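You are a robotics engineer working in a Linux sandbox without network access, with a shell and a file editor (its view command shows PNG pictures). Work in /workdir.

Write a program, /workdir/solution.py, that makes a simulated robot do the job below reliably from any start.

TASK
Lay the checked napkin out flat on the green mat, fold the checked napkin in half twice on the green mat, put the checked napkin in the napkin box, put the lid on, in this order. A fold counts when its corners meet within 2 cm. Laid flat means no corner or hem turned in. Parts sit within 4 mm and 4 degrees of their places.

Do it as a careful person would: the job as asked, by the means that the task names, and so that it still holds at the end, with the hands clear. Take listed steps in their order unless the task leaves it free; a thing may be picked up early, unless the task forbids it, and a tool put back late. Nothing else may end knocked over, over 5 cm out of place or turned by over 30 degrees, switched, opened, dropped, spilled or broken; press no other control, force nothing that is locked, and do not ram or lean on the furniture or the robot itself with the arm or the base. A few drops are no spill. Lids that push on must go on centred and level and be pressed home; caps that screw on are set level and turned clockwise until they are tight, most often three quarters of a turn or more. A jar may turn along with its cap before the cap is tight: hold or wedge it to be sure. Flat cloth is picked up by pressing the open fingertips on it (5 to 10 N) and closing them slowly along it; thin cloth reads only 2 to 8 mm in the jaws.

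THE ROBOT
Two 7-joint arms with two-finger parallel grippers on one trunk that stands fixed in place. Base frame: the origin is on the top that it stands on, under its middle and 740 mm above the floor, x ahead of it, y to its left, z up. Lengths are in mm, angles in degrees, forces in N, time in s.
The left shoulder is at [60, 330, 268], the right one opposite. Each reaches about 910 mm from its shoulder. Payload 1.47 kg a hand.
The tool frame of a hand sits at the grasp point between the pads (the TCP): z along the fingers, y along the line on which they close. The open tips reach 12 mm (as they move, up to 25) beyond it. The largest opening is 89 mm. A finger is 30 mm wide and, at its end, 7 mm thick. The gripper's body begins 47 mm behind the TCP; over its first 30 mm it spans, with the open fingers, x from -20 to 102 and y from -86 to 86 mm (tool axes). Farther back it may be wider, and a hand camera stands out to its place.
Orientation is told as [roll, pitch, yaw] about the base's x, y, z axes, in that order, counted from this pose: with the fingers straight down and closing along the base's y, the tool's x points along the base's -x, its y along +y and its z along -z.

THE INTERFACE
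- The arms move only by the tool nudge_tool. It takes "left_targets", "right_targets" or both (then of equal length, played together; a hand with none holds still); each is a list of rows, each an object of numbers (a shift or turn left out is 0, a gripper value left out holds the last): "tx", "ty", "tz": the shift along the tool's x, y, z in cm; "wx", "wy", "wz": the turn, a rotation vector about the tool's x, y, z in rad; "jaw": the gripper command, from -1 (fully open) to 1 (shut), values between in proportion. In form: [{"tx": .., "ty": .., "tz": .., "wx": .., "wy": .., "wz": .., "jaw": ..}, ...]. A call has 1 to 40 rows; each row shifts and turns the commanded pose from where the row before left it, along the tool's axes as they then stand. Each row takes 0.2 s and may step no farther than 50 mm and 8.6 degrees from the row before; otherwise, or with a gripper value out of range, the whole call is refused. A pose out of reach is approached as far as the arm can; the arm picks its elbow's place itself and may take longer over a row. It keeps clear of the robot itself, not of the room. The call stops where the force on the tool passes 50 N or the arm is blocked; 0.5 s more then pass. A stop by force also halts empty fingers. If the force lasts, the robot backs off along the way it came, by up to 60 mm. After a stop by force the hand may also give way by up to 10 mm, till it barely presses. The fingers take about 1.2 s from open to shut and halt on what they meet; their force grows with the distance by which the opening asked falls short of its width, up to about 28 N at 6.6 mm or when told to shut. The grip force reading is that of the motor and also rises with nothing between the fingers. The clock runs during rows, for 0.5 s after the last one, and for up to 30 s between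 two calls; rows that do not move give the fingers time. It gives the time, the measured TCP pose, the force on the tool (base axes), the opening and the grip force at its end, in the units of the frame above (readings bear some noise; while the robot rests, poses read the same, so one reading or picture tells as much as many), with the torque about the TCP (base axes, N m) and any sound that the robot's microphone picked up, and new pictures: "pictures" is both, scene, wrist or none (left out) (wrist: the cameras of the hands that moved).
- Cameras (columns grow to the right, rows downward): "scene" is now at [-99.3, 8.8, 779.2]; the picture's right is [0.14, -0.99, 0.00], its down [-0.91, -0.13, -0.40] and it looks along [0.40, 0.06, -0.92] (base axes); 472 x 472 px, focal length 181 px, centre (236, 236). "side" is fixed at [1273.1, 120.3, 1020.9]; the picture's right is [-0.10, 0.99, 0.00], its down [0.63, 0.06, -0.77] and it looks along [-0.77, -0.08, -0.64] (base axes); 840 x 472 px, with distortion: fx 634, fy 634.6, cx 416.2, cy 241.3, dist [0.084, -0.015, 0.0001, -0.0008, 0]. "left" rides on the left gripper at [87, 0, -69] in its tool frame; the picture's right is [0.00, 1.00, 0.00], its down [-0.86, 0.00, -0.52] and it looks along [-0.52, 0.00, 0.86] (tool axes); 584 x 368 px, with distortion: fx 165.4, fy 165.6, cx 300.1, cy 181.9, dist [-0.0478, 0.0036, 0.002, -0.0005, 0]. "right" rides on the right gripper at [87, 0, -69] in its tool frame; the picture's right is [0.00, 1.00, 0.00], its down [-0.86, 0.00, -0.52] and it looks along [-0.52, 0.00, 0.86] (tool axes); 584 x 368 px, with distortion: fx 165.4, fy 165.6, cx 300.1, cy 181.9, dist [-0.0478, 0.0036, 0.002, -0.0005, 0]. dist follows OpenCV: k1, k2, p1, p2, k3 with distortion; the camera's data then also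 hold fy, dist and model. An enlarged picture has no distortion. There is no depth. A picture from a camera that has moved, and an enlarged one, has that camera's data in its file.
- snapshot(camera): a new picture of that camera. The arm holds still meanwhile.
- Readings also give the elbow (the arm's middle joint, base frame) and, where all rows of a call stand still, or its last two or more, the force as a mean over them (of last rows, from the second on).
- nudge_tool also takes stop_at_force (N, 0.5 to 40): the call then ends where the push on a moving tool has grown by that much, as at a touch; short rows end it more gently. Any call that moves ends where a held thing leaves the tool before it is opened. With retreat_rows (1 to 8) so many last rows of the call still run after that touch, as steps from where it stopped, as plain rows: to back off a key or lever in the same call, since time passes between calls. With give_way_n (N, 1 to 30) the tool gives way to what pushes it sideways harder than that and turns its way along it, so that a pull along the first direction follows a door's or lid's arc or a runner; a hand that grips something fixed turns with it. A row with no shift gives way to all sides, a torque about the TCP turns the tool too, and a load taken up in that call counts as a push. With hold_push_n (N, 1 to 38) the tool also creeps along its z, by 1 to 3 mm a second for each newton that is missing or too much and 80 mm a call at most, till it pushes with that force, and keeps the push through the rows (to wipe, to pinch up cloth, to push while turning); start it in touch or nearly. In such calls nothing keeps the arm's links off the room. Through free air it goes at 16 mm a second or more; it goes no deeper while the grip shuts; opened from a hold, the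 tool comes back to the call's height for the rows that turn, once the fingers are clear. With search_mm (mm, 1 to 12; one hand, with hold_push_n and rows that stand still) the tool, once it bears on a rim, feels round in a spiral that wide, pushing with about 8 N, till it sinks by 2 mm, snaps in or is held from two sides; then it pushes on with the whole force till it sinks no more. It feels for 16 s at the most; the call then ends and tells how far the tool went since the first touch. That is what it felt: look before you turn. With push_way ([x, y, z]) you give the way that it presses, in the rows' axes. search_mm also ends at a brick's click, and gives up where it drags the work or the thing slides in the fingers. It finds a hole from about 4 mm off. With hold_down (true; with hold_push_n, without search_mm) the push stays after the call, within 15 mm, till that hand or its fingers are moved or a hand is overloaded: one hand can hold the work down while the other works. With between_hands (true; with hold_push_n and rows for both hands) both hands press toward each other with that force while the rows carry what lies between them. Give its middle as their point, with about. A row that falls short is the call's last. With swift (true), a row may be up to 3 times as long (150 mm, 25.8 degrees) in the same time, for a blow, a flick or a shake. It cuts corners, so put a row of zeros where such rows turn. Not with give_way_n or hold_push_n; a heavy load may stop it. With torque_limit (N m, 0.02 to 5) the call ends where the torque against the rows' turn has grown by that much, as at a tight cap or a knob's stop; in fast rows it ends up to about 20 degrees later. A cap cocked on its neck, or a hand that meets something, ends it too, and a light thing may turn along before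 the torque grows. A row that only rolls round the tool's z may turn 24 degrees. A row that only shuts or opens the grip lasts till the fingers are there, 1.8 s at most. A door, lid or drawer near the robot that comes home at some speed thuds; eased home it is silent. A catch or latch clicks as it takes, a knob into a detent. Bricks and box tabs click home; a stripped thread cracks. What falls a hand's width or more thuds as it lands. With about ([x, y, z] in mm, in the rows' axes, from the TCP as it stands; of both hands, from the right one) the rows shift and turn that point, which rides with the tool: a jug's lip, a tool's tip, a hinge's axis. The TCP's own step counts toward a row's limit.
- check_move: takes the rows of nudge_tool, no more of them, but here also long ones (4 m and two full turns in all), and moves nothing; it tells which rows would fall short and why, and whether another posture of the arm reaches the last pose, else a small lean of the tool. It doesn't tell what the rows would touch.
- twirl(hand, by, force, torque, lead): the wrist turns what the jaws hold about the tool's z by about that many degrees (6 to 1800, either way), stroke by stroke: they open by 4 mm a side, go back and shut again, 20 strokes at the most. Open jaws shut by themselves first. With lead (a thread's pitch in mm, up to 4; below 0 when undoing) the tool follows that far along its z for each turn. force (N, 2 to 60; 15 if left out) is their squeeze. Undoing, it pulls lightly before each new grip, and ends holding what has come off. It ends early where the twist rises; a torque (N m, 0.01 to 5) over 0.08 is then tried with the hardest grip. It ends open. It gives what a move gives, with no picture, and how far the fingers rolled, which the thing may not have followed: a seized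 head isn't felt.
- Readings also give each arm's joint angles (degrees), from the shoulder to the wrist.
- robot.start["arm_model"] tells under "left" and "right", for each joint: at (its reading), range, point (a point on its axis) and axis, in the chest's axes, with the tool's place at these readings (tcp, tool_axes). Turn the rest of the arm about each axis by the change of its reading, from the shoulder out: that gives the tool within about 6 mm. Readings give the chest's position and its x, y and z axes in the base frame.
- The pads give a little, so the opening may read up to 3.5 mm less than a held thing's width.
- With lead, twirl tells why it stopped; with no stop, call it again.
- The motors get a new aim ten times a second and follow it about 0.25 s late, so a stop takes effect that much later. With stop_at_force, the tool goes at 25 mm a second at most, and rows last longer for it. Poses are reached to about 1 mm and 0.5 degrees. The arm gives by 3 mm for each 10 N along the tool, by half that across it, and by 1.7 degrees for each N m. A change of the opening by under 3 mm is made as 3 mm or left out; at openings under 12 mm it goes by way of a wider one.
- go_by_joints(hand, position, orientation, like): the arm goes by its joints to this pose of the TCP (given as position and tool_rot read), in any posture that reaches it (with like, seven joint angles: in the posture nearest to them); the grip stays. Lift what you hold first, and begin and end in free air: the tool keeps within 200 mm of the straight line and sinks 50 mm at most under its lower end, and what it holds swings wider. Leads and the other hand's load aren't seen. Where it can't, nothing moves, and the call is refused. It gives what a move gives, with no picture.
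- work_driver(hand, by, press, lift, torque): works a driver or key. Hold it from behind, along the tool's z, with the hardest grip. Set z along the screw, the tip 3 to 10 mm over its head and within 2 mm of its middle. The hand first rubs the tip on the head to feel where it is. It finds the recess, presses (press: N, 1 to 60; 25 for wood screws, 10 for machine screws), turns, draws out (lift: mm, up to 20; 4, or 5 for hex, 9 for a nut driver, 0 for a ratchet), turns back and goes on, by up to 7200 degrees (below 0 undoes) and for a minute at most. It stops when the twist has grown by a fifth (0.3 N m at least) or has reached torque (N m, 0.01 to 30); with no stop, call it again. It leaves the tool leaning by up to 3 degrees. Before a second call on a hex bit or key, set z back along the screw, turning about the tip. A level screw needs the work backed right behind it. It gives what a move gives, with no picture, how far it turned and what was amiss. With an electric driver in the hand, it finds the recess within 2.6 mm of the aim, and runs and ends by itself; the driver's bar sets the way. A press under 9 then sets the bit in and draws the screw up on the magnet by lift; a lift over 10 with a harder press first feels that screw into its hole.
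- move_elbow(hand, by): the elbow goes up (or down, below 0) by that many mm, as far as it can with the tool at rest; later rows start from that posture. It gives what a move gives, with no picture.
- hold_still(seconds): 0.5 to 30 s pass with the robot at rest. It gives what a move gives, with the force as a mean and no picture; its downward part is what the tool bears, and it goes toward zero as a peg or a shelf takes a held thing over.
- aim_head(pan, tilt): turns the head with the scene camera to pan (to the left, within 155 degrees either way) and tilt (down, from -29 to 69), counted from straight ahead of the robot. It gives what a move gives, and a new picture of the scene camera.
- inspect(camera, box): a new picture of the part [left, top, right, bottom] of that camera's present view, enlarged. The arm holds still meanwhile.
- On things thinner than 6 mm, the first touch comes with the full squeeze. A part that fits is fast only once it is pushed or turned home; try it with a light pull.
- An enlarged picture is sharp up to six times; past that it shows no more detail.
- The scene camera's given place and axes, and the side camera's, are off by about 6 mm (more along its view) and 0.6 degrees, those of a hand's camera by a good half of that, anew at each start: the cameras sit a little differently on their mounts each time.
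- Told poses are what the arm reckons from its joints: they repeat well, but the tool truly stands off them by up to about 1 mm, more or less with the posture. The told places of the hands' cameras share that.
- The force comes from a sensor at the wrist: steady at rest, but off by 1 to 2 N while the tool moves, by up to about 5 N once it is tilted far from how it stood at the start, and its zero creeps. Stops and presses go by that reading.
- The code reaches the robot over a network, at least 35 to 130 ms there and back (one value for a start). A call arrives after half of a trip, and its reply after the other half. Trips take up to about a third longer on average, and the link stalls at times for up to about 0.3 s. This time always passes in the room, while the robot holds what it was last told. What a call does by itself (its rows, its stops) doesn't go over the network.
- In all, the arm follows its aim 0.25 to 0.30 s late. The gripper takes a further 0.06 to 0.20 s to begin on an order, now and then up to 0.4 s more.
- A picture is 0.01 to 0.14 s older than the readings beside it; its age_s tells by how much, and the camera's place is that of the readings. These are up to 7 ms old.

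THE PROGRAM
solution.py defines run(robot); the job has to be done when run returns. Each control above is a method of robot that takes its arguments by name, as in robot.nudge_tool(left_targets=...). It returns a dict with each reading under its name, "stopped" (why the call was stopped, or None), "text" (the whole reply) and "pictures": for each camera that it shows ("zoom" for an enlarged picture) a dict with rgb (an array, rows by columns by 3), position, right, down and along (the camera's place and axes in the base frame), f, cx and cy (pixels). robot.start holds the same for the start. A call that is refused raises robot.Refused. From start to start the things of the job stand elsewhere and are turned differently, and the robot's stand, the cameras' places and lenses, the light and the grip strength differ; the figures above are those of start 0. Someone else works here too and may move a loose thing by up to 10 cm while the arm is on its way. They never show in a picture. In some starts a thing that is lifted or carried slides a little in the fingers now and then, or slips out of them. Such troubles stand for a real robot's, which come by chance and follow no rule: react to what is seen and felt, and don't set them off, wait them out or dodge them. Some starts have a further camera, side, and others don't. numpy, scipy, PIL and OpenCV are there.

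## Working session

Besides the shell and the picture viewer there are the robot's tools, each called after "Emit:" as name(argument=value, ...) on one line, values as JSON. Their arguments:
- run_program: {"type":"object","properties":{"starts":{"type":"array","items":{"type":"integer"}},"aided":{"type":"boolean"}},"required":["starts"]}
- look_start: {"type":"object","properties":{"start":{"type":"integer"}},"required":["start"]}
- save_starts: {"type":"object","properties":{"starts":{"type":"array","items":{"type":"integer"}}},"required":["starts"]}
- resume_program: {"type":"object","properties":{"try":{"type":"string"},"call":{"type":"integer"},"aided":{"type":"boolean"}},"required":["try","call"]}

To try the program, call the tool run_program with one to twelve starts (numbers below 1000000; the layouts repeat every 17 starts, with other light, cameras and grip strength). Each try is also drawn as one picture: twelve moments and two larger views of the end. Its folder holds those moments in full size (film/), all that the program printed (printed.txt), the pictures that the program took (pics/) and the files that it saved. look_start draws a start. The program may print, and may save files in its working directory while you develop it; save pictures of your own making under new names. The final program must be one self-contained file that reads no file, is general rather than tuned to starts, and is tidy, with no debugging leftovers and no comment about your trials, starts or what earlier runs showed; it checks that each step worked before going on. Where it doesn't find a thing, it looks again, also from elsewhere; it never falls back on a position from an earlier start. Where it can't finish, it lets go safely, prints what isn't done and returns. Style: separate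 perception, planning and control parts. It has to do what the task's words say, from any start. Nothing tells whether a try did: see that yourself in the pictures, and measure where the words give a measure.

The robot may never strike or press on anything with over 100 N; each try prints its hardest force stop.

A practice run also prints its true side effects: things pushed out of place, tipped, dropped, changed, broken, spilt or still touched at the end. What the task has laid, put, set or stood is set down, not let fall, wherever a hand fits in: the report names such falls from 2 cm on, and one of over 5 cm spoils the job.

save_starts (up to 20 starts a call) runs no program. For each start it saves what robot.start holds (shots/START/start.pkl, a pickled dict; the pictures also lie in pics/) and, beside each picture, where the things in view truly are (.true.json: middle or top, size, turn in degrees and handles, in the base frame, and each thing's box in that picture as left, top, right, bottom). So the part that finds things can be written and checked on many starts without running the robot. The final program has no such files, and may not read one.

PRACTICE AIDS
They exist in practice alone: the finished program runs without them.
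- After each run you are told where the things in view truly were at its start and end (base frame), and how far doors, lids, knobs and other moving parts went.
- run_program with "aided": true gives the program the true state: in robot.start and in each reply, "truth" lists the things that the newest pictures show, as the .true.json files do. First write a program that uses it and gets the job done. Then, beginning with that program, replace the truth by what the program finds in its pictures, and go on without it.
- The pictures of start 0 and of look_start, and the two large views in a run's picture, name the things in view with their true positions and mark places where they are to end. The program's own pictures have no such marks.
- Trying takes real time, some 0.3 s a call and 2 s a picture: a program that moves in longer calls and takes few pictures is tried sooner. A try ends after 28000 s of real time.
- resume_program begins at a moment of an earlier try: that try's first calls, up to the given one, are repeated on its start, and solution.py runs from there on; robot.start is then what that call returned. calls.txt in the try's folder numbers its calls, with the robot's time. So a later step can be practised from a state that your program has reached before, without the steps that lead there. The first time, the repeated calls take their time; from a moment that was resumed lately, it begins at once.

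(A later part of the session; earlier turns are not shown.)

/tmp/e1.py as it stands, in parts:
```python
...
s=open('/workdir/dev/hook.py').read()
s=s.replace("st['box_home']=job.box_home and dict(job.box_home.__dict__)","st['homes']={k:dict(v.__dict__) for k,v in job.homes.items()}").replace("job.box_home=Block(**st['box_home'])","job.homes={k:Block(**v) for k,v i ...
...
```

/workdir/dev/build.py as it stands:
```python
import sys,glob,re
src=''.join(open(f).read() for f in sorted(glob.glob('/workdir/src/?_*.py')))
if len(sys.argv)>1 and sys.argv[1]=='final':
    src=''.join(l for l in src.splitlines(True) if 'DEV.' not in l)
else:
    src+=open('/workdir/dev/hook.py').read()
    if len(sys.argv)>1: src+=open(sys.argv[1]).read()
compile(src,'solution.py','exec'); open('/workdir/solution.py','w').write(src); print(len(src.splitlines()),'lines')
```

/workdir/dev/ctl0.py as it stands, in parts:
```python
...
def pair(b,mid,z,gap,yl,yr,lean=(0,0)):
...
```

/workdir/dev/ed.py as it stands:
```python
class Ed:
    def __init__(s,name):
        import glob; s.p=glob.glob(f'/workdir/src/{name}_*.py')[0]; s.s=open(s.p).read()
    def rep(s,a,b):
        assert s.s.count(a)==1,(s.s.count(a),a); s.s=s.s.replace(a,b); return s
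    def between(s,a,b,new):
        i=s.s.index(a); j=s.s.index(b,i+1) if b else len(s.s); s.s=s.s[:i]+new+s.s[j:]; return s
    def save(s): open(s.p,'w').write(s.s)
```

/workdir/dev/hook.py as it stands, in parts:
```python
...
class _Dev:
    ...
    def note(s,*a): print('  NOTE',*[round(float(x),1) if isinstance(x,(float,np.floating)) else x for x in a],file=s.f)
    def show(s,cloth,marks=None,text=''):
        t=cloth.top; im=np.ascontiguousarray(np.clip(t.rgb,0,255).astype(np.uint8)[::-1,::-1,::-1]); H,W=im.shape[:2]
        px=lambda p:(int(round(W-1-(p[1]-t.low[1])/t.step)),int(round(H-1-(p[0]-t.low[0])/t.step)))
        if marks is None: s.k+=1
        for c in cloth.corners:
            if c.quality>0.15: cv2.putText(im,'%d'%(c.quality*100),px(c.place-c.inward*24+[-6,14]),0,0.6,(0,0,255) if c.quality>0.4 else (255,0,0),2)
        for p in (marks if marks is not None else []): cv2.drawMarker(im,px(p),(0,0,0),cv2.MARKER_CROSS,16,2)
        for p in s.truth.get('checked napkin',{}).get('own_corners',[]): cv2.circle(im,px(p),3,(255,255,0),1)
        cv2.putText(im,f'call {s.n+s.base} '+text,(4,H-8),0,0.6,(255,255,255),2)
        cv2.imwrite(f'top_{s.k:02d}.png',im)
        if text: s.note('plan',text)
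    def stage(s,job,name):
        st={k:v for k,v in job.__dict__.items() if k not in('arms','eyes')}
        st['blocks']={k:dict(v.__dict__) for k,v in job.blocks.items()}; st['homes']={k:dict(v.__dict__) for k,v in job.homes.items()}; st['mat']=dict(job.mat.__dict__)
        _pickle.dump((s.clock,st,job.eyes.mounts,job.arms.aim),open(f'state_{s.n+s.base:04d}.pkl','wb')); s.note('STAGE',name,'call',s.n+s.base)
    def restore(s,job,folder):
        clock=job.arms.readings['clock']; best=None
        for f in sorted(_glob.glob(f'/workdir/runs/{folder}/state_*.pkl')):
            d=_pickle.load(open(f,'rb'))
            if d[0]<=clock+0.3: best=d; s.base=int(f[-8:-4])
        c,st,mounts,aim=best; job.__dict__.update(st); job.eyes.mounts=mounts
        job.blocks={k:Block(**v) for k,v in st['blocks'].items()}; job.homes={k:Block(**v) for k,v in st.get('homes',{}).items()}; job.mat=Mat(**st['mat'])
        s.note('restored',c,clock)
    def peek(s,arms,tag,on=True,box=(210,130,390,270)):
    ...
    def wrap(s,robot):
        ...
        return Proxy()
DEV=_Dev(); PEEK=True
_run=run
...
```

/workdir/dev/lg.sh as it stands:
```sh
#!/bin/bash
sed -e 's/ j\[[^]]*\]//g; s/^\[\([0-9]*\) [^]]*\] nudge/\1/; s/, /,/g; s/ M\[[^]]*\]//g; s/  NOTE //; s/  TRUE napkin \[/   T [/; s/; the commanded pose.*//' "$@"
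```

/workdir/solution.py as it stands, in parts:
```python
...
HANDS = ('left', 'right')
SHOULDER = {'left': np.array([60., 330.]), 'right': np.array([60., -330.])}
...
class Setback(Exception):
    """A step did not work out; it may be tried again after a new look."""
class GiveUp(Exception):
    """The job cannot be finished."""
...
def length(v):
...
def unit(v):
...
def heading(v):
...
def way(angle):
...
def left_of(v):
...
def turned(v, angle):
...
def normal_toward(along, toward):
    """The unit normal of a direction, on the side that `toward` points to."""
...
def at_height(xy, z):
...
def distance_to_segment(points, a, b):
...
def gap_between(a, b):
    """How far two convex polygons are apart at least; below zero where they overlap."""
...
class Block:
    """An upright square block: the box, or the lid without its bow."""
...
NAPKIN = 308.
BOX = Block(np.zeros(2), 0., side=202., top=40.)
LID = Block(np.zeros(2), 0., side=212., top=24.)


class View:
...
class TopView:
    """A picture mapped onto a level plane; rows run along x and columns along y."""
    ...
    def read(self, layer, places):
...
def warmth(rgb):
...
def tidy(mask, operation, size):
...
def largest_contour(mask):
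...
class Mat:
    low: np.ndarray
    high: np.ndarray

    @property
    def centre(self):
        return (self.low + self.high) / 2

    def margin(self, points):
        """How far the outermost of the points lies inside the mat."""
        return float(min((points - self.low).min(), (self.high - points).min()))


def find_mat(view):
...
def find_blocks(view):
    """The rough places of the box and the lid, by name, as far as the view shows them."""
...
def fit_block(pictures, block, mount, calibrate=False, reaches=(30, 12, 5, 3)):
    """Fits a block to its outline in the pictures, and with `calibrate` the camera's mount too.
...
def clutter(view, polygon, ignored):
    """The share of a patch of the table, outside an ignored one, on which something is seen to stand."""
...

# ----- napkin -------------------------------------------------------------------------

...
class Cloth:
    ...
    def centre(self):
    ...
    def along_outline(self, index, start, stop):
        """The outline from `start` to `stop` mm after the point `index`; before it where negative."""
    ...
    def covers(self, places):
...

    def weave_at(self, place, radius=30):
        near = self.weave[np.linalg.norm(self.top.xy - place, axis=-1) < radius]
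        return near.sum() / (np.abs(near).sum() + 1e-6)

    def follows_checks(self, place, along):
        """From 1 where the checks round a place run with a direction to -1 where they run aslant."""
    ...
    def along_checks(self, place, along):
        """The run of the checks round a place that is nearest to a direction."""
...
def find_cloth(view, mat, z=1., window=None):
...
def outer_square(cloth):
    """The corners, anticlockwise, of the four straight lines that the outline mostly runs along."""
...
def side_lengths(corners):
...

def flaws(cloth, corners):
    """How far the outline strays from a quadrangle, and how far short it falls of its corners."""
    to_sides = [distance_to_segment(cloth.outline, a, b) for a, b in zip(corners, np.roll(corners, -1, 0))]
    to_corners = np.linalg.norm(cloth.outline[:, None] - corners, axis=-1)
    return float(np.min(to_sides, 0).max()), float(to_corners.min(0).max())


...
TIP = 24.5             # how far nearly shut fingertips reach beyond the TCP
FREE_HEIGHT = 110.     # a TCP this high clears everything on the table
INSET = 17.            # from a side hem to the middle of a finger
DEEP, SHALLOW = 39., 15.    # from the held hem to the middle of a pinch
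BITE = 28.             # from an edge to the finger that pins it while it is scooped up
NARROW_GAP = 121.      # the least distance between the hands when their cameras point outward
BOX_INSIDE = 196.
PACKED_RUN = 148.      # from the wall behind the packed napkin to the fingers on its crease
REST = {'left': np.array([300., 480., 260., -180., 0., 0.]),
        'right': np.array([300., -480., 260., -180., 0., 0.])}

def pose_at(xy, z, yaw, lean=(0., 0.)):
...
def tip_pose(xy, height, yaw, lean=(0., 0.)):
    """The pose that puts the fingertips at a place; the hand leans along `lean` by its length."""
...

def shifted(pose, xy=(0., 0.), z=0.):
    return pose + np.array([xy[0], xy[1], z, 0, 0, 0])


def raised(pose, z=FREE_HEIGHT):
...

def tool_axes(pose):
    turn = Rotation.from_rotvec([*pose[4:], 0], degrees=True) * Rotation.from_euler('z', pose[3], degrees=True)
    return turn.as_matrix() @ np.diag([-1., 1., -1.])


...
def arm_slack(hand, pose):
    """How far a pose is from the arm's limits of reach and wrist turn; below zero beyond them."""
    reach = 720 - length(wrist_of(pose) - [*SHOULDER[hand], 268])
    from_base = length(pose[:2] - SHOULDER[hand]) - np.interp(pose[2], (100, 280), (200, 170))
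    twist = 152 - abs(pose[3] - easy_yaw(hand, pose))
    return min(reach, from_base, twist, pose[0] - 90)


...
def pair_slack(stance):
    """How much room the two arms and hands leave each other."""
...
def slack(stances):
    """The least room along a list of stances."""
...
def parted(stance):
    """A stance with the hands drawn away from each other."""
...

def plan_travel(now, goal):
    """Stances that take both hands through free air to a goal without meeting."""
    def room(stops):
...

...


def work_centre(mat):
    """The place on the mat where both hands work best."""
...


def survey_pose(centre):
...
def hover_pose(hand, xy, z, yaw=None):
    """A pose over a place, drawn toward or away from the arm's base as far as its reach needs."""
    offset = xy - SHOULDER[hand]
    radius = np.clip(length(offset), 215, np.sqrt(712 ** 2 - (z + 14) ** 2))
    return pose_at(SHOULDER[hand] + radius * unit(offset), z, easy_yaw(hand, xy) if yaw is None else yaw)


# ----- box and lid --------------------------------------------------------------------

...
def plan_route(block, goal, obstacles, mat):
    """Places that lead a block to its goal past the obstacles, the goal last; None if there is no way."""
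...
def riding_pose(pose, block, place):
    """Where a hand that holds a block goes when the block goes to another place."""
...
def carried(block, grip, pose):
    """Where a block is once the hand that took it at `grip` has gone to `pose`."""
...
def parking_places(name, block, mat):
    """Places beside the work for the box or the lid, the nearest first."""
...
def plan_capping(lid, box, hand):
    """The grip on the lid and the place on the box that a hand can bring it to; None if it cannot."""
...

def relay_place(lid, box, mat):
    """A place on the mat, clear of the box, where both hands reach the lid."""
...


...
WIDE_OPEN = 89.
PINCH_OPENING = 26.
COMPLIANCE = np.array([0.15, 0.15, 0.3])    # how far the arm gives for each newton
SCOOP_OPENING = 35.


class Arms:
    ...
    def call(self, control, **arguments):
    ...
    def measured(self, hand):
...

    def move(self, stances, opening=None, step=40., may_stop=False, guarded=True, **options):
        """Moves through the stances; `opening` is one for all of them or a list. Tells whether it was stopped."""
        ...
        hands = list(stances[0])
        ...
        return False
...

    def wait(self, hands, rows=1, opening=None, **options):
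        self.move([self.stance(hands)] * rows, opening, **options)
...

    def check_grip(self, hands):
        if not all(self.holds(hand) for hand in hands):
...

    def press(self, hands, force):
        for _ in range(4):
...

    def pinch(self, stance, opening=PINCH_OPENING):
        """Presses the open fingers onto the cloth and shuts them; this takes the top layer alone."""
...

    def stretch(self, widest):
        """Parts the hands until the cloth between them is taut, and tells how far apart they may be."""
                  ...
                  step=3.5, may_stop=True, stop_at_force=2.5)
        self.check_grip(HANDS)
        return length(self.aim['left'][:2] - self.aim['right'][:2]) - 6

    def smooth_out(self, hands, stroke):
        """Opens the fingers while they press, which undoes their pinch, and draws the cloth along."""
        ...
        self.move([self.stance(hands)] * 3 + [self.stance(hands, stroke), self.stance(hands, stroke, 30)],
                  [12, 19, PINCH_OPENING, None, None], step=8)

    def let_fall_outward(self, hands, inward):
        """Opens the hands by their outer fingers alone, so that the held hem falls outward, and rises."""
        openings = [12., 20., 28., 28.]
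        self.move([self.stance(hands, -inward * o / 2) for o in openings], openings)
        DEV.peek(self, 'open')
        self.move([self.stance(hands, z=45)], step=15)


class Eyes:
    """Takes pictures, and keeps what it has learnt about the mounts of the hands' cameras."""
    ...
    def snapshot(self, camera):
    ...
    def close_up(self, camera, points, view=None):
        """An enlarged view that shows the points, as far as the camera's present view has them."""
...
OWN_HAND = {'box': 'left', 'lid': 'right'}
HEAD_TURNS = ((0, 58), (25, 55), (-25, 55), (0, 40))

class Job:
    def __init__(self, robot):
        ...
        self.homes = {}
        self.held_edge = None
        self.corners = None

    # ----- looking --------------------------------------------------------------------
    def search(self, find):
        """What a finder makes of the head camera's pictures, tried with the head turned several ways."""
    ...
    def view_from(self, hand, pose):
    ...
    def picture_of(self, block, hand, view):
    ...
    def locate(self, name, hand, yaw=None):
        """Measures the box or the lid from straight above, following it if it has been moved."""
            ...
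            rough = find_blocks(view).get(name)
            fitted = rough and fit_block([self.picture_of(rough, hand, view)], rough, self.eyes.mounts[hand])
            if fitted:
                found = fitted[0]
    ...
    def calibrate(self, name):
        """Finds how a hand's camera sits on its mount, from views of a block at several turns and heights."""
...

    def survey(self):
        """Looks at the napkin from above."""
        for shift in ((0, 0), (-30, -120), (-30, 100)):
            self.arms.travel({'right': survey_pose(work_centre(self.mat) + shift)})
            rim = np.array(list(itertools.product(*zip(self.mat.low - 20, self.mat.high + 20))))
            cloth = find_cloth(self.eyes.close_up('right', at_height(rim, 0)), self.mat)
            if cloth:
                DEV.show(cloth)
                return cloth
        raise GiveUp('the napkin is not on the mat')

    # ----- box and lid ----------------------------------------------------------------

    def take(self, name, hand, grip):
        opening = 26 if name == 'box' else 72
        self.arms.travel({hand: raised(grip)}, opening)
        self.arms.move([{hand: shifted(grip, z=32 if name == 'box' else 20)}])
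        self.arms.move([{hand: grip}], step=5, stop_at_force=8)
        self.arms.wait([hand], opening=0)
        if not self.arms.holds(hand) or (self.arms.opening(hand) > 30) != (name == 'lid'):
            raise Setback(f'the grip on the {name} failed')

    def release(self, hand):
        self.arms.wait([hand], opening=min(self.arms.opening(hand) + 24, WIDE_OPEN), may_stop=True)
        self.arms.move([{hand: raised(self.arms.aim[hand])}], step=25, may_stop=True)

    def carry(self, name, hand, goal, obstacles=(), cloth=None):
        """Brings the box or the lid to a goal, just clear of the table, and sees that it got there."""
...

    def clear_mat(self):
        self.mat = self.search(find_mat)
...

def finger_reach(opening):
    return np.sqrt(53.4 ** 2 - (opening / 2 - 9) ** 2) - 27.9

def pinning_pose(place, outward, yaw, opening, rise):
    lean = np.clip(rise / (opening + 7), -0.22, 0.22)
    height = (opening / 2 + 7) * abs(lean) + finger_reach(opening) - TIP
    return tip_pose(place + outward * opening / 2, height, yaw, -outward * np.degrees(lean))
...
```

```bash
cd /workdir && grep -c "held thing left" runs/0{20,21,22}_start*/log.txt | tr '\n' ' '; echo; for f in runs/0{21,22}_start*/log.txt; do grep -B3 -A1 "held thing left" $f | dev/lg.sh | cut -c1-180 | sed "s|^|${f:5:11} |"; done | head -30; cat runs/022_start*/log.txt | grep "in hand" | sed -e 's/np.float64//g; s/Block//g; s/, side[^)]*)//g' | cut -c1-200 | head -14
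```

```text
runs/020_start0/log.txt:2 runs/020_start14/log.txt:8 runs/020_start15/log.txt:5 runs/020_start3/log.txt:1 runs/020_start4/log.txt:0 runs/020_start7/log.txt:4 runs/021_start0/log.txt:0 runs/021_start12/log.txt:0 runs/021_start14/log.txt:0 runs/021_start15/log.txt:0 runs/021_start3/log.txt:0 runs/021_start4/log.txt:0 runs/021_start7/log.txt:0 runs/021_start9/log.txt:0 runs/022_start0/log.txt:0 runs/022_start12/log.txt:2 runs/022_start14/log.txt:0 runs/022_start15/log.txt:0 runs/022_start3/log.txt:0 runs/022_start4/log.txt:0 runs/022_start7/log.txt:0 runs/022_start9/log.txt:0 
022_start12   TRUE bow lid [319.0,-62.0,23.0] 180.0 tilt 0 [0.0,46.0]
022_start12 in hand Block(centre=array([320.6,-61.8]),yaw=np.float64(0.4998254668532418),side=np.float64(211.293838856072),top=np.float64(24.1),foot=np.float64(0.10000000000000142)) Block(cent
022_start12 223 20  l:[319.    6.7  96.3] [   0.3    0.1 -179.5] F[-0.1,0.2,-0.4] o12.0 g1
022_start12     ! stopped in row 5 (left hand): the held thing left the tool
022_start12 EXCEPTION Traceback (most recent call last):
022_start12 --
022_start12     ~~~~~~~~~~~~~~^^^^^^^^^^^^^^^^^^^^^^^^^^^^^^^^^^^^^^^^^^^^^^^^^^^^^^^^^^^^^^^
022_start12   File "solution.py",line 1066,in move
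022_start12     raise Setback(stopped)
022_start12 <run_path>.Setback: stopped in row 5 (left hand): the held thing left the tool
022_start12 
  NOTE in hand (centre=array([320.2, -58.9]), yaw=(89.89999999999998), top=(23.9), foot=(-0.10000000000000142)) (centre=array([320.9, -58.1]), yaw=(90.1531632523823), top=(23.9), foot=(-0.100000000000
  NOTE in hand (centre=array([315.1, 364.9]), yaw=(89.79982546685335), top=(71.3), foot=(47.3)) (centre=array([315.6, 365.6]), yaw=(90.0250681888332), top=(71.3), foot=(47.3))
  NOTE in hand (centre=array([320.6, -61.8]), yaw=(0.4998254668532418), top=(24.1), foot=(0.10000000000000142)) (centre=array([320.4, -62.6]), yaw=(0.6537076832497488), top=(24.1), foot=(0.10000000000
  NOTE in hand (centre=array([ 417.3, -454.6]), yaw=(-2.4868995751603507e-14), top=(23.6), foot=(-0.3999999999999986)) (centre=array([ 415.7, -454.3]), yaw=(0.03603583038202131), top=(23.6), foot=(-0.
  NOTE in hand (centre=array([431.9,  59.3]), yaw=(-28.599999999999962), top=(71.1), foot=(47.099999999999994)) (centre=array([430.5,  59.9]), yaw=(-28.50332946760454), top=(71.1), foot=(47.0999999999
  NOTE in hand (centre=array([351.1, -62.5]), yaw=(-8.726650686874393e-05), top=(24.299999999999997), foot=(0.29999999999999716)) (centre=array([352.6, -63.9]), yaw=(-0.1791959523493327), top=(24.2999
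  NOTE in hand (centre=array([445.6, 263.6]), yaw=(-0.5999999999999819), top=(70.9), foot=(46.900000000000006)) (centre=array([446.5, 262. ]), yaw=(-0.7668269754359731), top=(70.9), foot=(46.900000000
  NOTE in hand (centre=array([317.5, -58.2]), yaw=(95.29982546685326), top=(24.4), foot=(0.3999999999999986)) (centre=array([318.6, -55.6]), yaw=(95.06550793744016), top=(24.4), foot=(0.39999999999999
  NOTE in hand (centre=array([317.9, 384.9]), yaw=(89.69999999999999), top=(71.4), foot=(47.400000000000006)) (centre=array([319.7, 387.1]), yaw=(89.53756294387831), top=(71.4), foot=(47.4000000000000
  NOTE in hand (centre=array([322. , -60.9]), yaw=(-0.6999999999999447), top=(24.200000000000003), foot=(0.20000000000000284)) (centre=array([323. , -60.5]), yaw=(-0.7411608352704389), top=(24.2000000
  NOTE in hand (centre=array([513.8, 383.2]), yaw=(-0.6999999999999447), top=(70.6), foot=(46.599999999999994)) (centre=array([515.3, 383.5]), yaw=(-0.7149967650836293), top=(70.6), foot=(46.599999999
  NOTE in hand (centre=array([ 314. , -383.9]), yaw=(89.89999999999995), top=(23.6), foot=(-0.3999999999999986)) (centre=array([ 313.6, -383.5]), yaw=(89.74580130199705), top=(23.6), foot=(-0.39999999
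  NOTE in hand (centre=array([335.7, 121.4]), yaw=(77.30026180005231), top=(70.1), foot=(46.099999999999994)) (centre=array([335.4, 120.9]), yaw=(77.20368294606133), top=(70.1), foot=(46.0999999999999
```

```bash
cd /workdir && cp -r src src_022 && cat > dev/e27.py <<'E'
from ed import Ed
# ---------------- perception
b=Ed('b')
b.rep("LID = Block(np.zeros(2), 0., side=212., top=24.)\n","LID = Block(np.zeros(2), 0., side=212., top=24.)\nBOX_INSIDE = 196.\n")
b.rep('''    @property
    def area(self):
        return float(self.mask.sum() * self.top.step ** 2)
''','''    @property
    def share(self):
        """How much of the flat napkin's area it covers."""
        return float(self.mask.sum() * self.top.step ** 2) / NAPKIN ** 2
''')
b.rep('''    def weave_at(self, place, radius=30):''','''    def run_to_edge(self, starts, direction):
        """How far lines from the starts mostly run before they leave the cloth."""
        steps = np.arange(0, 130, 0.5)
        on_cloth = self.covers(starts[:, None] + steps[:, None] * direction) & (steps < steps[-1])
        return float(np.median(steps[on_cloth.argmin(1)]))

    def corner_near(self, place, inward_a, inward_b, leeway=20):
        """Where the two edges meet that leave a corner near a place roughly along the given ways."""
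        for depth, nearest in ((leeway + 10, leeway), (25, 10), (25, 8)):
            offsets = np.arange(nearest, nearest + 27, 3)[:, None]
            for along, across in ((inward_a, inward_b), (inward_b, inward_a)):
                place = place + (depth - self.run_to_edge(place + depth * along + offsets * across, -along)) * along
        return place

    def weave_at(self, place, radius=30):''')
b.rep('''    @property
    def inward(self):
        return unit(self.back + self.ahead)
''','''    @property
    def inward(self):
        return unit(self.back + self.ahead)

    @property
    def clear(self):
        return self.quality > 0.4
''')
b.between('def flaws(cloth, corners):',None,'''def straying(cloth, corners):
    """How far the outline strays from a quadrangle."""
    to_sides = [distance_to_segment(cloth.outline, a, b) for a, b in zip(corners, np.roll(corners, -1, 0))]
    return float(np.min(to_sides, 0).max())


def shortfalls(cloth, corners):
    """How far short the outline falls of each corner of a quadrangle."""
    return np.linalg.norm(cloth.outline[:, None] - corners, axis=-1).min(0)


def unevenness(cloth):
    """By how much the outline misses that of the flat napkin; zero or less with no corner or hem turned in."""
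    corners = outer_square(cloth)
    skew = abs(length(corners[0] - corners[2]) - length(corners[1] - corners[3]))
    DEV.note('flat?', side_lengths(corners), 'stray', straying(cloth, corners), 'short', shortfalls(cloth, corners), 'skew', skew, 'share', round(cloth.share, 2).__repr__())
    return max(NAPKIN - 7 - side_lengths(corners).min(), straying(cloth, corners) - 8,
               shortfalls(cloth, corners).max() - 10, (skew - 25) / 3)


def is_folded(cloth, times):
    """Whether the outline is that of the napkin folded in half once or twice, with its edges meeting."""
    corners = outer_square(cloth)
    DEV.note('FOLD', times, side_lengths(corners), straying(cloth, corners), shortfalls(cloth, corners))
    excess = np.sort(side_lengths(corners)) - NAPKIN / np.array([2, 2, times, times])
    return -16 < excess.min() and excess.max() < 24 and excess.mean() < 14 and straying(cloth, corners) < 15


def lies_in_box(view, box):
    """Whether the twice folded napkin lies on the floor of the box, seen from above."""
    top = TopView(view, box.centre - 150, box.centre + 150, box.top)
    warm = top.inside(replace(box, side=BOX_INSIDE + 2).corners()) & (warmth(top.rgb) > -0.02)
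    contour = largest_contour(tidy(warm, cv2.MORPH_OPEN, 7))
    if contour is None:
        return False
    outline = turned(top.places(contour) - box.centre, -box.yaw).astype(np.float32)
    scale = (view.origin[2] - 8) / (view.origin[2] - box.top)
    size = scale * np.array(cv2.minAreaRect(outline)[1])
    filled = scale ** 2 * cv2.contourArea(outline) / max(size.prod(), 1)
    DEV.note('PACK', size, round(filled, 2).__repr__(), np.abs(outline).max())
    return np.abs(outline).max() < BOX_INSIDE / 2 - 1 and size.min() > 135 and size.max() < 184 and filled > 0.8
''')
b.save()

# ---------------- planning
c=Ed('c')
c.rep("BOX_INSIDE = 196.\n","")
c.between("DEEP, SHALLOW = 39.","REST = ",'''DEEP, SHALLOW = 39., 15.    # from the held hem to the middle of a pinch
BITE = 28.             # from an edge to the inner finger that takes it for a fold
PACKING_BITE = 36.     # the same for the thick crease of the folded napkin
NARROW_GAP = 121.      # the least distance between the hands when their cameras point outward
PACKED_RUN = 150.      # from the wall behind the packed napkin to the fingers on its crease
NEARLY_FLAT = 0.75     # the share of the napkin's area from which its four edges are taken to be in sight
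''')
c.rep('''def shifted(pose,''','''def finger_reach(opening):
    """How far the fingertips reach beyond the TCP; they swing on links."""
    return np.sqrt(53.4 ** 2 - (opening / 2 - 9) ** 2) - 27.9


def shifted(pose,''')
c.rep("return min(reach, from_base, twist, pose[0] - 90)","return min(reach, from_base, twist, pose[0] - 140)")
c.between("def plan_travel(now, goal):","def work_centre",'''def swing(start, end):
    """Stances that take each hand from one pose to another on an arc round its arm's base."""
    def polar(hand, pose):
        offset = pose[:2] - SHOULDER[hand]
        return np.array([length(offset), heading(offset), *pose[2:]])

    def between(share):
        mixed = {hand: (1 - share) * polar(hand, start[hand]) + share * polar(hand, end[hand]) for hand in HANDS}
        return {hand: np.array([*SHOULDER[hand] + p[0] * way(p[1]), *p[2:]]) for hand, p in mixed.items()}

    rates = [100 * (between(a)[hand] - between(b)[hand]) for hand in HANDS for a, b in ((0, 0.01), (0.99, 1))]
    count = int(max(max(length(rate[:3]) / 48, length(rate[3:]) / 8.3) for rate in rates)) + 1
    return [between((k + 1) / count) for k in range(count)]


def plan_travel(now, goal):
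    """Stances that take both hands through free air to a goal without meeting."""
    def path(stops):
        return [start] + [stance for a, b in zip([start] + stops, stops + [end]) for stance in swing(a, b)]

    def room(stances):
        return min(map(pair_slack, stances))

    start, end = ({hand: raised(stance[hand]) for hand in HANDS} for stance in (now, goal))
    detours = ([[]] + [[{**start, hand: end[hand]}] for hand in HANDS]
               + [[{**end, hand: REST[hand]}] for hand in HANDS] + [[REST]])
    routes = [before + detour + after for detour in detours
              for before in ([], [parted(start)]) for after in ([], [parted(end)])]
    enough = min(5, pair_slack(start) - 1, pair_slack(end) - 1)
    best = next((p for p in map(path, routes) if room(p) >= enough), None) or max(map(path, routes), key=room)
    return best[:-1] + [end, goal][:1 + any(goal[hand][2] < FREE_HEIGHT for hand in HANDS)]


''')
c.rep('''    offset = xy - SHOULDER[hand]
    radius''','''    offset = np.maximum(xy, [150, -np.inf]) - SHOULDER[hand]
    radius''')
c.rep('''def relay_place(''','''def plan_lid_route(lid, seat, box, mat):
    """Places that lead the lid to its seat, each with its height: low until it comes to the box."""
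    places = [lid] + (plan_route(lid, seat, [], mat) or [seat])
    near = [gap_between(place.corners(), box.corners()) < 15 for place in places]
    return [(place, BOX.top + 7 if any(near[:k + 2]) else 8) for k, place in enumerate(places)]


def relay_place(''')
c.between("# ----- napkin ---",None,'''# ----- holds on the napkin ------------------------------------------------------------

@dataclass
class Hold:
    """Places on the napkin, one for each hand that is to take it, and the way from them into the cloth.

    Its kind is 'hem' for the very edge, 'loose' for two places farther in, 'tip' for one hand on a
    tip of the outline and 'heap' for one hand on the top of a heap.
    """
    kind: str
    places: list
    inward: np.ndarray
    depth: float = DEEP                 # how far they lie from the edge
    width: float = NAPKIN               # the most cloth that there can be along that edge
    closing: list = None                # the lines on which the fingers shut, if not the inward one


def edge_hold(a, b, toward, depth, inset=INSET):
    along = unit(b - a)
    inward = normal_toward(along, toward - a)
    places = [a + inset * along + depth * inward, b - inset * along + depth * inward]
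    return Hold('hem', places, inward, depth, length(b - a))


def edge_holds(cloth, depth, gap=None):
    """The holds on the four edges of a napkin that lies square, in the order of `outer_square`."""
    rough = outer_square(cloth)
    corners = [cloth.corner_near(p, unit(rough[k - 1] - p), unit(rough[k - 3] - p)) for k, p in enumerate(rough)]
    return [edge_hold(a, b, rough.mean(0), depth, INSET if gap is None else (length(b - a) - gap) / 2)
            for a, b in zip(corners, np.roll(corners, -1, 0))]


def onto_cloth(cloth, place, line):
    """The nearest place where a pinch along a line has both fingers on the cloth."""
    for _, dx, dy in sorted((np.hypot(dx, dy), dx, dy) for dx in range(-48, 49, 4) for dy in range(-48, 49, 4)):
        if cloth.covers([place + [dx, dy] + step * line for step in (-16, 0, 16)]).all():
            return place + [dx, dy]
    return place


def loose_hold(cloth, places, inward, depth=DEEP, width=NAPKIN):
    """A hold near the places whose pinches run with the checks, since the cloth hardly buckles aslant."""
    closing = [cloth.along_checks(place, inward) for place in places]
    places = [onto_cloth(cloth, place, line) for place, line in zip(places, closing)]
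    if len(places) == 1:
        return Hold('tip', places, inward, depth, width, closing)
    return Hold('loose', places, normal_toward(places[1] - places[0], inward), depth, width, closing)


def reuse(hold, last):
    """From 1 for a hold on the edge that was let go last to -1 for one on the edge that trailed."""
    return 0 if last is None or len(last.hold.places) == 1 else float(-last.course @ hold.inward)


def square_holds(cloth, last):
    """Holds on the hems of a nearly flat napkin. A turned-in edge is left to hang, since a pinch would fix it."""
    short = shortfalls(cloth, outer_square(cloth))
    wear = 6 if last is not None and last.hold.kind == 'hem' else 25
    flaws = [(short[k] + short[k - 3] + 2 * max(NAPKIN - 4 - hold.width, 0) + wear * reuse(hold, last), hold)
             for k, hold in enumerate(edge_holds(cloth, SHALLOW))]
    return [replace(hold, width=NAPKIN) for _, hold in sorted(flaws, key=lambda item: item[0])]


def hem_end(cloth, corner, sign):
    """Where the hem that leaves a corner, ahead or back along the outline, is lost from sight."""
    points = cloth.along_outline(corner.index, 0, sign * (NAPKIN + 40))
    end, lag = 25, 14
    while end < len(points) - 1:
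        run = unit(points[end] - points[0])
        if (unit(points[end] - points[end - lag]) @ run < np.cos(np.radians(38))
                or length(points[end] - points[0]) > NAPKIN + 8):
            break
        end += 1
    run = unit(points[end - lag] - points[0])
    for k in range(50, end - 35, 20):
        if cloth.follows_checks(points[k] + 22 * sign * left_of(run), points[k + 10] - points[k - 10]) < 0.1:
            return points[k]
    return points[np.argmax((points[:end] - points[0]) @ run)]


def hem_holds(cloth, last):
    """Holds along a hem that runs out from a clear corner, the most promising first."""
    found = []
    for corner, sign in itertools.product([c for c in cloth.corners if c.clear], (1, -1)):
        end = hem_end(cloth, corner, sign)
        other = min(cloth.corners, key=lambda c: length(c.place - end))
        end, quality = (other.place, other.quality) if length(other.place - end) < 20 else (end, 0)
        reach = length(end - corner.place)
        whole = other.clear and quality > 0 and reach > NAPKIN - 22
        if reach > 0.62 * NAPKIN and cloth.share > 0.33:
            hold = replace(edge_hold(corner.place, end, cloth.centre, SHALLOW), width=NAPKIN)
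            if not whole or cloth.share < 0.62:
                hold = loose_hold(cloth, [p + (DEEP - SHALLOW) * hold.inward for p in hold.places], hold.inward)
            found.append((2 * reach / NAPKIN + corner.quality + quality + whole - reuse(hold, last), hold))
    return [hold for _, hold in sorted(found, key=lambda item: -item[0])]


def pair_holds(cloth):
    """Holds on two clear corners that are near enough to each other to share a hem."""
    pairs = itertools.combinations([corner for corner in cloth.corners if corner.clear], 2)
    return [loose_hold(cloth, [corner.place + 30 * corner.inward for corner in (a, b)],
                       normal_toward(b.place - a.place, a.inward + b.inward), depth=21)
            for a, b in sorted(pairs, key=lambda pair: -pair[0].quality - pair[1].quality)
            if 120 < length(a.place - b.place) < NAPKIN + 10]


def far_ends(cloth):
    points = cloth.outline[::2]
    apart = np.linalg.norm(points[:, None] - points, axis=-1)
    return points[list(np.unravel_index(apart.argmax(), apart.shape))]


def diagonal_holds(cloth):
    """Holds on both ends of a napkin that is drawn out along its diagonal; they lay it as a triangle."""
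    a, b = far_ends(cloth)
    along = unit(b - a)
    return [loose_hold(cloth, [a + 40 * along, b - 40 * along], side * normal_toward(along, cloth.centre - a),
                       width=min(length(b - a) + 44, 414)) for side in (1, -1) if length(b - a) > 1.1 * NAPKIN]


def triangle_holds(cloth, depth):
    """Holds on one end of a triangle and on its apex, far enough in to catch the top layer alone."""
    ends = far_ends(cloth)
    heights = np.abs((cloth.outline - ends[0]) @ left_of(unit(ends[1] - ends[0])))
    if length(ends[1] - ends[0]) < 1.1 * NAPKIN or heights.max() < 135 or not 0.36 < cloth.share < 0.7:
        return []
    apex = cloth.outline[heights.argmax()]
    if cloth.share * NAPKIN ** 2 > 0.78 * heights.max() * length(ends[1] - ends[0]):
        return []
    inside = apex + depth * (unit(ends[0] - apex) + unit(ends[1] - apex))
    edges = [edge_hold(apex, end, cloth.centre, DEEP) for end in sorted(ends, key=lambda e: -length(e - apex))]
    return [loose_hold(cloth, [inside, edge.places[1]], edge.inward) for edge in edges]


def tip_holds(cloth, clear):
    """Holds for one hand on the clear corners, or on the other tips of the outline."""
    def promise(corner):
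        return corner.quality + length(corner.place - cloth.centre) / 150

    tips = sorted((corner for corner in cloth.corners if corner.clear == clear), key=promise, reverse=True)
    ways = [tip.inward if clear else unit(tip.inward + unit(cloth.centre - tip.place)) for tip in tips]
    return [loose_hold(cloth, [tip.place + (29 if clear else 36) * inward], inward) for tip, inward in zip(tips, ways)]


def is_free(places, blocks):
    """Whether fingers that come down on the places keep clear of the box's walls and of the lid."""
    def outside(block):
        return np.abs(turned(places - block.centre, -block.yaw)).max(-1) - block.side / 2

    return (np.abs(outside(blocks['box'])) > 38) & (outside(blocks['lid']) > 38)


def heap_hold(cloth, blocks):
    depth = cv2.distanceTransform(cloth.mask.astype(np.uint8), cv2.DIST_L2, 5) * is_free(cloth.top.xy, blocks)
    place = cloth.top.xy[np.unravel_index(depth.argmax(), depth.shape)]
    return Hold('heap', [place], cloth.along_checks(place, way(90)))


def unfolding_holds(cloth, blocks, history):
    """The holds worth trying on a napkin that is not yet flat, the best first, given the lays so far."""
    last = history[-1] if history else None
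    kinds = [lay.hold.kind for lay in history]
    tries = len(list(itertools.takewhile('loose'.__eq__, reversed(kinds))))
    holds = square_holds(cloth, last) if cloth.share > NEARLY_FLAT else []
    if kinds[-1:] in (['tip'], ['heap']):
        holds += pair_holds(cloth) + diagonal_holds(cloth) + hem_holds(cloth, last)
    elif tries < 5:
        holds += triangle_holds(cloth, 38 + 12 * min(tries, 3)) + hem_holds(cloth, last)
    heap, tips = [heap_hold(cloth, blocks)], tip_holds(cloth, clear=False)
    holds += tip_holds(cloth, clear=True) + (tips + heap if history else heap + tips)
    return [hold for hold in holds if is_free(np.array(hold.places), blocks).all()]


def sweeping_holds(cloth):
    """Holds from which the fingers can sweep out the two edges that are turned in the most."""
    holds = edge_holds(cloth, 48)
    return max(holds[0::2], holds[1::2], key=lambda pair: pair[0].width + pair[1].width)


# ----- moves with the napkin ----------------------------------------------------------

@dataclass
class Grasp:
    """Which hand takes which place of a hold, and at what yaw."""
    hold: Hold
    yaws: dict

    @property
    def middle(self):
        return np.mean(self.hold.places, 0)

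    @property
    def gap(self):
        return length(self.hold.places[0] - self.hold.places[-1])

    def stance(self, middle, height, turn=0., gap=None, lean=0.):
        scale = gap / self.gap if gap else 1
        return {hand: tip_pose(middle + scale * turned(place - self.middle, turn), height, yaw + turn,
                               turned(self.hold.inward, turn) * lean)
                for (hand, yaw), place in zip(self.yaws.items(), self.hold.places)}

    def pinning(self, opening, rise):
        """The stance with the inner fingers on the places and the outer ones `rise` higher; the lower ones touch."""
        lean = np.clip(rise / (opening + 7), -0.22, 0.22)
        height = (opening / 2 + 7) * abs(lean) + finger_reach(opening) - TIP
        return self.stance(self.middle - self.hold.inward * opening / 2, height, lean=np.degrees(lean))

    def lift(self, middle, height, turn):
        """Stances that lift the napkin and bring it, turned, over another place."""
        return [self.stance(self.middle + share * (middle - self.middle), 70 + share ** .6 * (height - 70), share * turn)
                for share in np.linspace(0, 1, 7)]


def grasps_for(hold):
    """Every way to put hands on a hold."""
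    closing = hold.closing or [hold.inward] * len(hold.places)
    for hands in itertools.permutations(HANDS, len(hold.places)):
        for yaws in itertools.product(*map(yaws_closing_along, hands, hold.places, closing)):
            grasp = Grasp(hold, dict(zip(hands, yaws)))
            if slack([grasp.stance(grasp.middle, 0), grasp.stance(grasp.middle, FREE_HEIGHT)]) >= 0:
                yield grasp


@dataclass
class Lay:
    """How the hands lay the napkin down: turned by `turn`, along `course`, counted from `origin`."""
    grasp: Grasp
    turn: float
    course: np.ndarray
    origin: np.ndarray
    profile: list

    @property
    def hold(self):
        return self.grasp.hold

    def stances(self, gap=None):
        return [self.grasp.stance(self.origin + run * self.course, height, self.turn, gap)
                for run, height in self.profile]

    def lift(self):
        run, height = self.profile[0]
        return self.grasp.lift(self.origin + run * self.course, height, self.turn)


def feasible(options, stances_of):
    """Of lays with their costs, those that the arms have room for: the cheapest for each grasp and course."""
    given = set()
    for _, lay in sorted(options, key=lambda option: option[0]):
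        key = (id(lay.grasp), *lay.course)
        if key not in given and slack(stances_of(lay)) > 3 and slack(lay.lift()) >= 0:
            given.add(key)
            yield lay


def plan_hang(hold, mat):
    """Lifts a hold high with one hand and trails the cloth out across the mat."""
    profile = [(-450, 425), (-435, 385), (-350, 330), (-200, 190), (-50, 45), (0, 12)]
    options = []
    for grasp, side, dx in itertools.product(grasps_for(hold), (1, -1), (0, 40, -40)):
        course = way(90 * side)
        origin = np.clip(work_centre(mat) + [dx, 0] + 200 * course, mat.low + 50, mat.high - 50)
        turn = wrap(heading(-course) - heading(hold.inward))
        options.append((abs(dx) + 0.1 * abs(turn) + 30 * (side < 0), Lay(grasp, turn, course, origin, profile)))
    return feasible(options, Lay.stances)


def plan_spread(hold, mat):
    """Lifts a hold with both hands and lays the napkin out by trailing it; the origin is where they let go."""
    diagonal = hold.width > NAPKIN
    drop = (260 if diagonal else NAPKIN) - hold.depth
    ending = ([(-65, 30), (-30, 5), (-25, 3)] if hold.kind == 'hem' else [(-35, 42), (8, hold.depth - 4), (-10, 7)])
    middles = [np.clip(work_centre(mat) + shift, mat.centre - [55, 115], mat.centre + [55, 115])
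               for shift in ((0, 0), (-50, 0), (50, 30), (-50, -60), (0, 60), (50, 90))]
    options = []
    for grasp, course, spare in itertools.product(grasps_for(hold), (180, 0, 90, -90), (65, 25, -15)):
        turn = wrap(course + 180 - heading(hold.inward))
        travel = drop + spare + 10
        profile = [(-travel, drop + 17), (12 - travel, drop - 13), (-0.55 * travel, 0.56 * drop)] + ending
        for rank, middle in enumerate(middles):
            lay = Lay(grasp, turn, way(course), middle + (NAPKIN / 2 - hold.depth) * way(course), profile)
            cost = 0.2 * abs(turn) + (150 if diagonal else 25) * abs(way(course)[1]) + 3 * rank - spare
            options.append((cost, lay))
    return feasible(options, lambda lay: lay.stances(hold.width - 2 * INSET))


def plan_unfolding(holds, mat):
    for hold in holds:
        yield from itertools.islice((plan_spread if len(hold.places) == 2 else plan_hang)(hold, mat), 2)


def plan_fold(holds, mat, courses, hanging):
    """Lifts a hold and trails the napkin's free half onto the mat; the origin is where its hem comes to lie."""
    profile = [(-35, hanging + 24), (-25, hanging + 6), (65, hanging - 42), (170, hanging - NAPKIN / 2 + 7)]
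    options = []
    for rank, hold in enumerate(holds):
        for grasp, course, dx, dy in itertools.product(grasps_for(hold), courses, (0, -30, 30), (0, 45, -45, 80)):
            turn = wrap(course - heading(hold.inward))
            middle = work_centre(mat) + [dx, dy]
            outline = np.array([[1, 1], [1, -1], [-1.4, 1], [-1.4, -1]]) * [NAPKIN / 4, hold.width / 2]
            if mat.margin(middle + turned(outline, course)) > 18:
                cost = 8 * rank + 0.1 * length([dx, dy]) + 0.1 * abs(turn) + abs(wrap(course, 90))
                options.append((cost, Lay(grasp, turn, way(course), middle - NAPKIN / 4 * way(course), profile)))
    return feasible(options, lambda lay: lay.stances() + [
        lay.grasp.stance(lay.origin + run * lay.course, 0, lay.turn) for run in (-10, 60)])


def first_folds(cloth, mat):
    short = shortfalls(cloth, outer_square(cloth))
    holds = edge_holds(cloth, SHALLOW)
    holds = [holds[k] for k in np.argsort(short + np.roll(short, -1))]
    return plan_fold(holds, mat, (90, -90, 80, 100, -80, -100), NAPKIN - BITE)


def second_folds(cloth, mat):
    holds = [hold for hold in edge_holds(cloth, BITE, NARROW_GAP) if hold.width < 0.7 * NAPKIN]
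    return plan_fold(holds, mat, (0, 180, 15, -15, 165, -165), NAPKIN - BITE)


def aim_at_corners(lay, lower, weights):
    """The lay with its origin where the hands bring the held edge onto the lower corners, and its course squared."""
    along = lower[1] - lower[0]
    skew = np.clip(wrap(heading(normal_toward(along, lay.course)) - heading(lay.course)), -8, 8) * 2 * min(weights)
    course = turned(lay.course, skew)
    half = normal_toward(course, along) * lay.hold.width / 2
    origin = np.average([lower[0] + half, lower[1] - half], 0, weights) + (BITE - 1) * course
    return replace(lay, turn=lay.turn + skew, course=course, origin=origin)


def flattening_grasp(lay):
    """Where the inner fingers pin the top layer of a fold while the outer ones sweep its edge out."""
    stance = lay.grasp.stance(lay.origin + 32 * lay.course, 0, lay.turn)
    hold = replace(lay.hold, places=[pose[:2] for pose in stance.values()], inward=lay.course)
    return Grasp(hold, {hand: pose[3] for hand, pose in stance.items()})


def plan_packing(cloth, toward_crease, box):
    """Lifts the folded napkin by its crease and draws it over a wall into the box; the origin is that wall."""
    crease = min(edge_holds(cloth, PACKING_BITE), key=lambda hold: hold.inward @ toward_crease)
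    profile = [(-30, 190), (-25, 150), (40, 125), (80, 98), (100, 55), (118, 24), (PACKED_RUN, 13)]
    options = []
    for grasp, k in itertools.product(grasps_for(replace(crease, places=[np.mean(crease.places, 0)])), range(4)):
        course = way(box.yaw + 90 * k)
        turn = wrap(heading(-course) - heading(crease.inward))
        lay = Lay(grasp, turn, course, box.centre - BOX_INSIDE / 2 * course, profile)
        options.append((abs(turn) - min(slack(lay.stances()), 40), lay))
    return feasible(options, Lay.stances)
''')
c.save()

# ---------------- control
d=Ed('d')
d.rep("PINCH_OPENING = 26.\n","PINCH_OPENINGS = {'hem': 2 * (BITE - SHALLOW), 'loose': 32., 'tip': 30., 'heap': 44.}\n")
d.rep("SCOOP_OPENING = 35.\n","")
d.between("    def move(self, stances","    def wait(",'''    def rows(self, stances, openings, step, turn):
        """The stances, each with its opening, and as many between them as keep the steps and turns small."""
        rows, last = [], self.aim
        for stance, jaws in zip(stances, openings):
            change = {hand: pose - last[hand] for hand, pose in stance.items()}
            count = int(max(max(length(c[:3]) / step, length(c[3:]) / turn) for c in change.values())) + 1
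            rows += [({hand: last[hand] + change[hand] * (k + 1) / count for hand in stance}, jaws)
                     for k in range(count)]
            last = stance
        return rows

    def targets(self, rows):
        """The rows as the robot takes them."""
        targets, last = {f'{hand}_targets': [] for hand in rows[0][0]}, self.aim
        for stance, jaws in rows:
            for hand, pose in stance.items():
                axes = tool_axes(last[hand])
                shift = axes.T @ (pose - last[hand])[:3] / 10
                turn = Rotation.from_matrix(axes.T @ tool_axes(pose)).as_rotvec()
                row = dict(zip(('tx', 'ty', 'tz', 'wx', 'wy', 'wz'), map(float, [*shift, *turn])))
                if jaws is not None:
                    row['jaw'] = float(np.clip(1 - 2 * jaws / WIDE_OPEN, -1, 1))
                targets[f'{hand}_targets'].append(row)
            last = stance
        return targets

    def reaches(self, stances):
        """Whether the robot finds the stances within reach from where the hands are."""
        rows = self.rows(stances, [None] * len(stances), step=400, turn=90)
        return 'fall short' not in self.call('check_move', **self.targets(rows))['text']

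    def move(self, stances, opening=None, step=40., may_stop=False, guarded=True, **options):
        """Moves through the stances; `opening` is one for all of them or a list. Tells whether it was stopped."""
        rows = self.rows(stances, opening if isinstance(opening, list) else [opening] * len(stances), step, 8.4)
        if guarded and min(pair_slack({**self.aim, **stance}) for stance, _ in rows) < min(pair_slack(self.aim), 0) - 12:
            raise Setback('the hands would come too close to each other')
        for first in range(0, len(rows), 40):
            stopped = self.send(rows[first:first + 40], options)
            if stopped and not may_stop:
                raise Setback(stopped)
            if stopped:
                return True
        return False

    def send(self, rows, options):
        stopped = self.call('nudge_tool', **self.targets(rows), **options)['stopped']
        for hand, aim in rows[-1][0].items():
            pose = self.measured(hand)
            pose[:3] -= COMPLIANCE * self.readings[f'{hand}_force']
            error = pose - aim
            if 'hold_push_n' not in options and (length(error[:3]) > 15 or length(error[3:]) > 6):
                stopped = stopped or f'the {hand} hand fell short of its aim'
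            self.aim[hand] = aim + error * (1 if stopped else np.array([1, 1, 1, 0.3, 0.3, 0.3]))
        return stopped

''')
d.between("    def pinch(self, stance","    def stretch(",'''    def pinch(self, grasp):
        """Presses the open fingers onto the cloth and shuts them; this takes the top layer alone."""
        stance, opening = grasp.stance(grasp.middle, 0), PINCH_OPENINGS[grasp.hold.kind]
        for height in (18, 7) if grasp.hold.kind == 'heap' else ():
            self.move([lifted(stance, 60), lifted(stance, height)], opening, step=20)
            self.wait(stance, opening=0)
            self.move([self.stance(stance, z=14)], may_stop=True)
            if all(map(self.holds, stance)):
                return
        for wider in (0, 8, 16):
            self.move([lifted(stance, 14), lifted(stance, 2.5)], opening + wider)
            self.press(stance, 5 + wider / 5)
            self.wait(stance, opening=0, hold_push_n=5 + wider / 5)
            self.move([self.stance(stance, z=14)], may_stop=True)
            stance = {hand: pose for hand, pose in stance.items() if not self.holds(hand)}
            if not stance:
                return
        raise Setback('the fingers are empty')

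    def stroke(self, grasp, openings, rise, force):
        """Works the outer fingers along the table, `rise` higher than the inner ones, which keep their places."""
        openings = [float(opening) for opening in openings]
        stances = [grasp.pinning(max(opening, 4), rise) for opening in openings]
        self.move([lifted(stances[0], 18), lifted(stances[0], 4)], openings[0])
        self.press(grasp.yaws, force)
        self.wait(grasp.yaws, 2, hold_push_n=force)
        sink = {hand: self.aim[hand][2] - pose[2] for hand, pose in stances[0].items()}
        DEV.note('sink', sink)
        self.move([{hand: shifted(pose, z=sink[hand]) for hand, pose in stance.items()} for stance in stances], openings)
        self.move([self.stance(grasp.yaws, z=16)], may_stop=True)

    def scoop(self, grasp, thickness):
        """Scrapes an edge up with the outer fingers against the inner ones; this takes all layers."""
        openings = np.repeat(np.arange(grasp.hold.depth + 10, 11, -5), 2)
        self.stroke(grasp, [*openings, 0, 0, 0, 0, 0], rise=-thickness - 1.9, force=8)
        if not all(map(self.holds, grasp.yaws)):
            raise Setback('the fingers are empty')

    def sweep(self, grasp, widest):
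        """Pins the cloth with the inner fingers and brushes its edge flat with the outer ones."""
        self.stroke(grasp, np.arange(14, widest + 1, 4), rise=2.5, force=4)

''')
d.between("    def check_grip","    def press(","")
d.rep('''        self.check_grip(HANDS)
''','''        if not all(map(self.holds, HANDS)):
            raise Setback('the cloth has slipped from the fingers')
''')
d.rep("[12, 19, PINCH_OPENING, None, None]","[12, 19, 26, None, None]")
d.between("    def let_fall_outward","class Eyes",'''    def let_fall_outward(self, hands, inward):
        """Opens the hands by their outer fingers alone, so that the held edge falls outward, and rises."""
        openings = [12., 20., 28., 28.]
        self.move([self.stance(hands, -inward * o / 2) for o in openings] + [self.stance(hands, -14 * inward, 24)],
                  openings + [None], step=15)


''')
d.save()
c=Ed('c')
c.rep('''def tool_axes(pose):''','''def lifted(stance, z):
    return {hand: shifted(pose, z=z) for hand, pose in stance.items()}


def tool_axes(pose):''').save()

# ---------------- job
e=Ed('e')
e.rep('''        self.held_edge = None
        self.corners = None
''','''        self.history = []
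        self.done = 0
''')
e.rep("HEAD_TURNS = ","STEPS = ('lay the napkin flat', 'fold it in half', 'fold it in half again', 'put it in the box', 'put the lid on')\nHEAD_TURNS = ")
e.rep('''            fitted = rough and fit_block([self.picture_of(rough, hand, view)], rough, self.eyes.mounts[hand])
''','''            fitted = rough and fit_block([self.picture_of(rough, hand, view)], rough, self.eyes.mounts[hand])
''')
e.between("    def survey(self):","    # ----- box and lid",'''    def survey(self):
        """Looks at the napkin from above, once nothing else is in the way; beside the mat if it is not on it."""
        for shift in ((0, 0), (0, 0), (-30, -120), (-30, 100)):
            view = self.view_from('right', survey_pose(work_centre(self.mat) + shift))
            moved = {name: block for name, block in find_blocks(view).items()
                     if length(block.centre - self.blocks[name].centre) > 45}
            self.blocks.update(moved)
            for name in moved:
                DEV.note('MOVED', name, moved[name])
                self.park(name)
            cloth = not moved and self.cloth_within('right', self.mat.low - 30, self.mat.high + 30, view)
            if cloth:
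                return cloth
        box = self.blocks['box'].centre
        view = self.view_from('left', hover_pose('left', box - [60, 80], 370))
        cloth = self.cloth_within('left', np.array([150, box[1] - 330]), box + 250, view)
        if not cloth:
            raise GiveUp('the napkin is not to be seen')
        return cloth

    def cloth_within(self, hand, low, high, view=None, least=0.1):
        rim = at_height(list(itertools.product(*zip(low, high))), 0)
        cloth = find_cloth(self.eyes.close_up(hand, rim, view), self.mat, window=(low, high))
        DEV.show(cloth) if cloth else None
        return cloth if cloth and cloth.share > least else None

''')
e.between("    def clear_mat(self):",None,'''    def park(self, name, cloth=None):
        """Puts the box or the lid on a free place beside the work."""
        hand, block = OWN_HAND[name], self.blocks[name]
        view = self.view_from(hand, hover_pose(hand, block.centre, 340))
        places, own = parking_places(name, block, self.mat), replace(block, side=260).corners()
        free = [p for p in places if clutter(view, replace(p, side=p.side + 50).corners(), own) < 0.03]
        self.carry(name, hand, free[0] if free else max(places, key=lambda p: p.centre[0]), cloth=cloth)

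    def clear_mat(self):
        self.mat = self.search(find_mat)
        for name in OWN_HAND:
            self.blocks[name] = self.search(lambda view: find_blocks(view).get(name))
        for name in OWN_HAND:
            self.calibrate(name)
        overview = self.view_from('right', survey_pose(work_centre(self.mat)))
        self.mat = find_mat(overview) or self.mat
        DEV.note('mat', self.mat)
        for name in OWN_HAND:
            self.park(name, find_cloth(overview, self.mat))

    # ----- laying flat ----------------------------------------------------------------

    def let_go(self):
        """Lowers whatever cloth the hands still hold onto the mat, opens them and lifts them clear."""
        arms, anyway = self.arms, dict(may_stop=True, guarded=False)
        holding = [hand for hand in HANDS if arms.opening(hand) < 12 and arms.holds(hand) and arms.aim[hand][2] > 45]
        empty = [hand for hand in HANDS if hand not in holding]
        if empty:
            arms.wait(empty, 2, max(30, *map(arms.opening, empty)), **anyway)
            arms.move([{hand: raised(arms.aim[hand]) for hand in empty}], **anyway)
        if holding:
            if empty:
                arms.move(plan_travel(arms.aim, {**arms.aim, empty[0]: REST[empty[0]]}), **anyway)
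            middle = np.mean([arms.aim[hand][:2] for hand in holding], 0)
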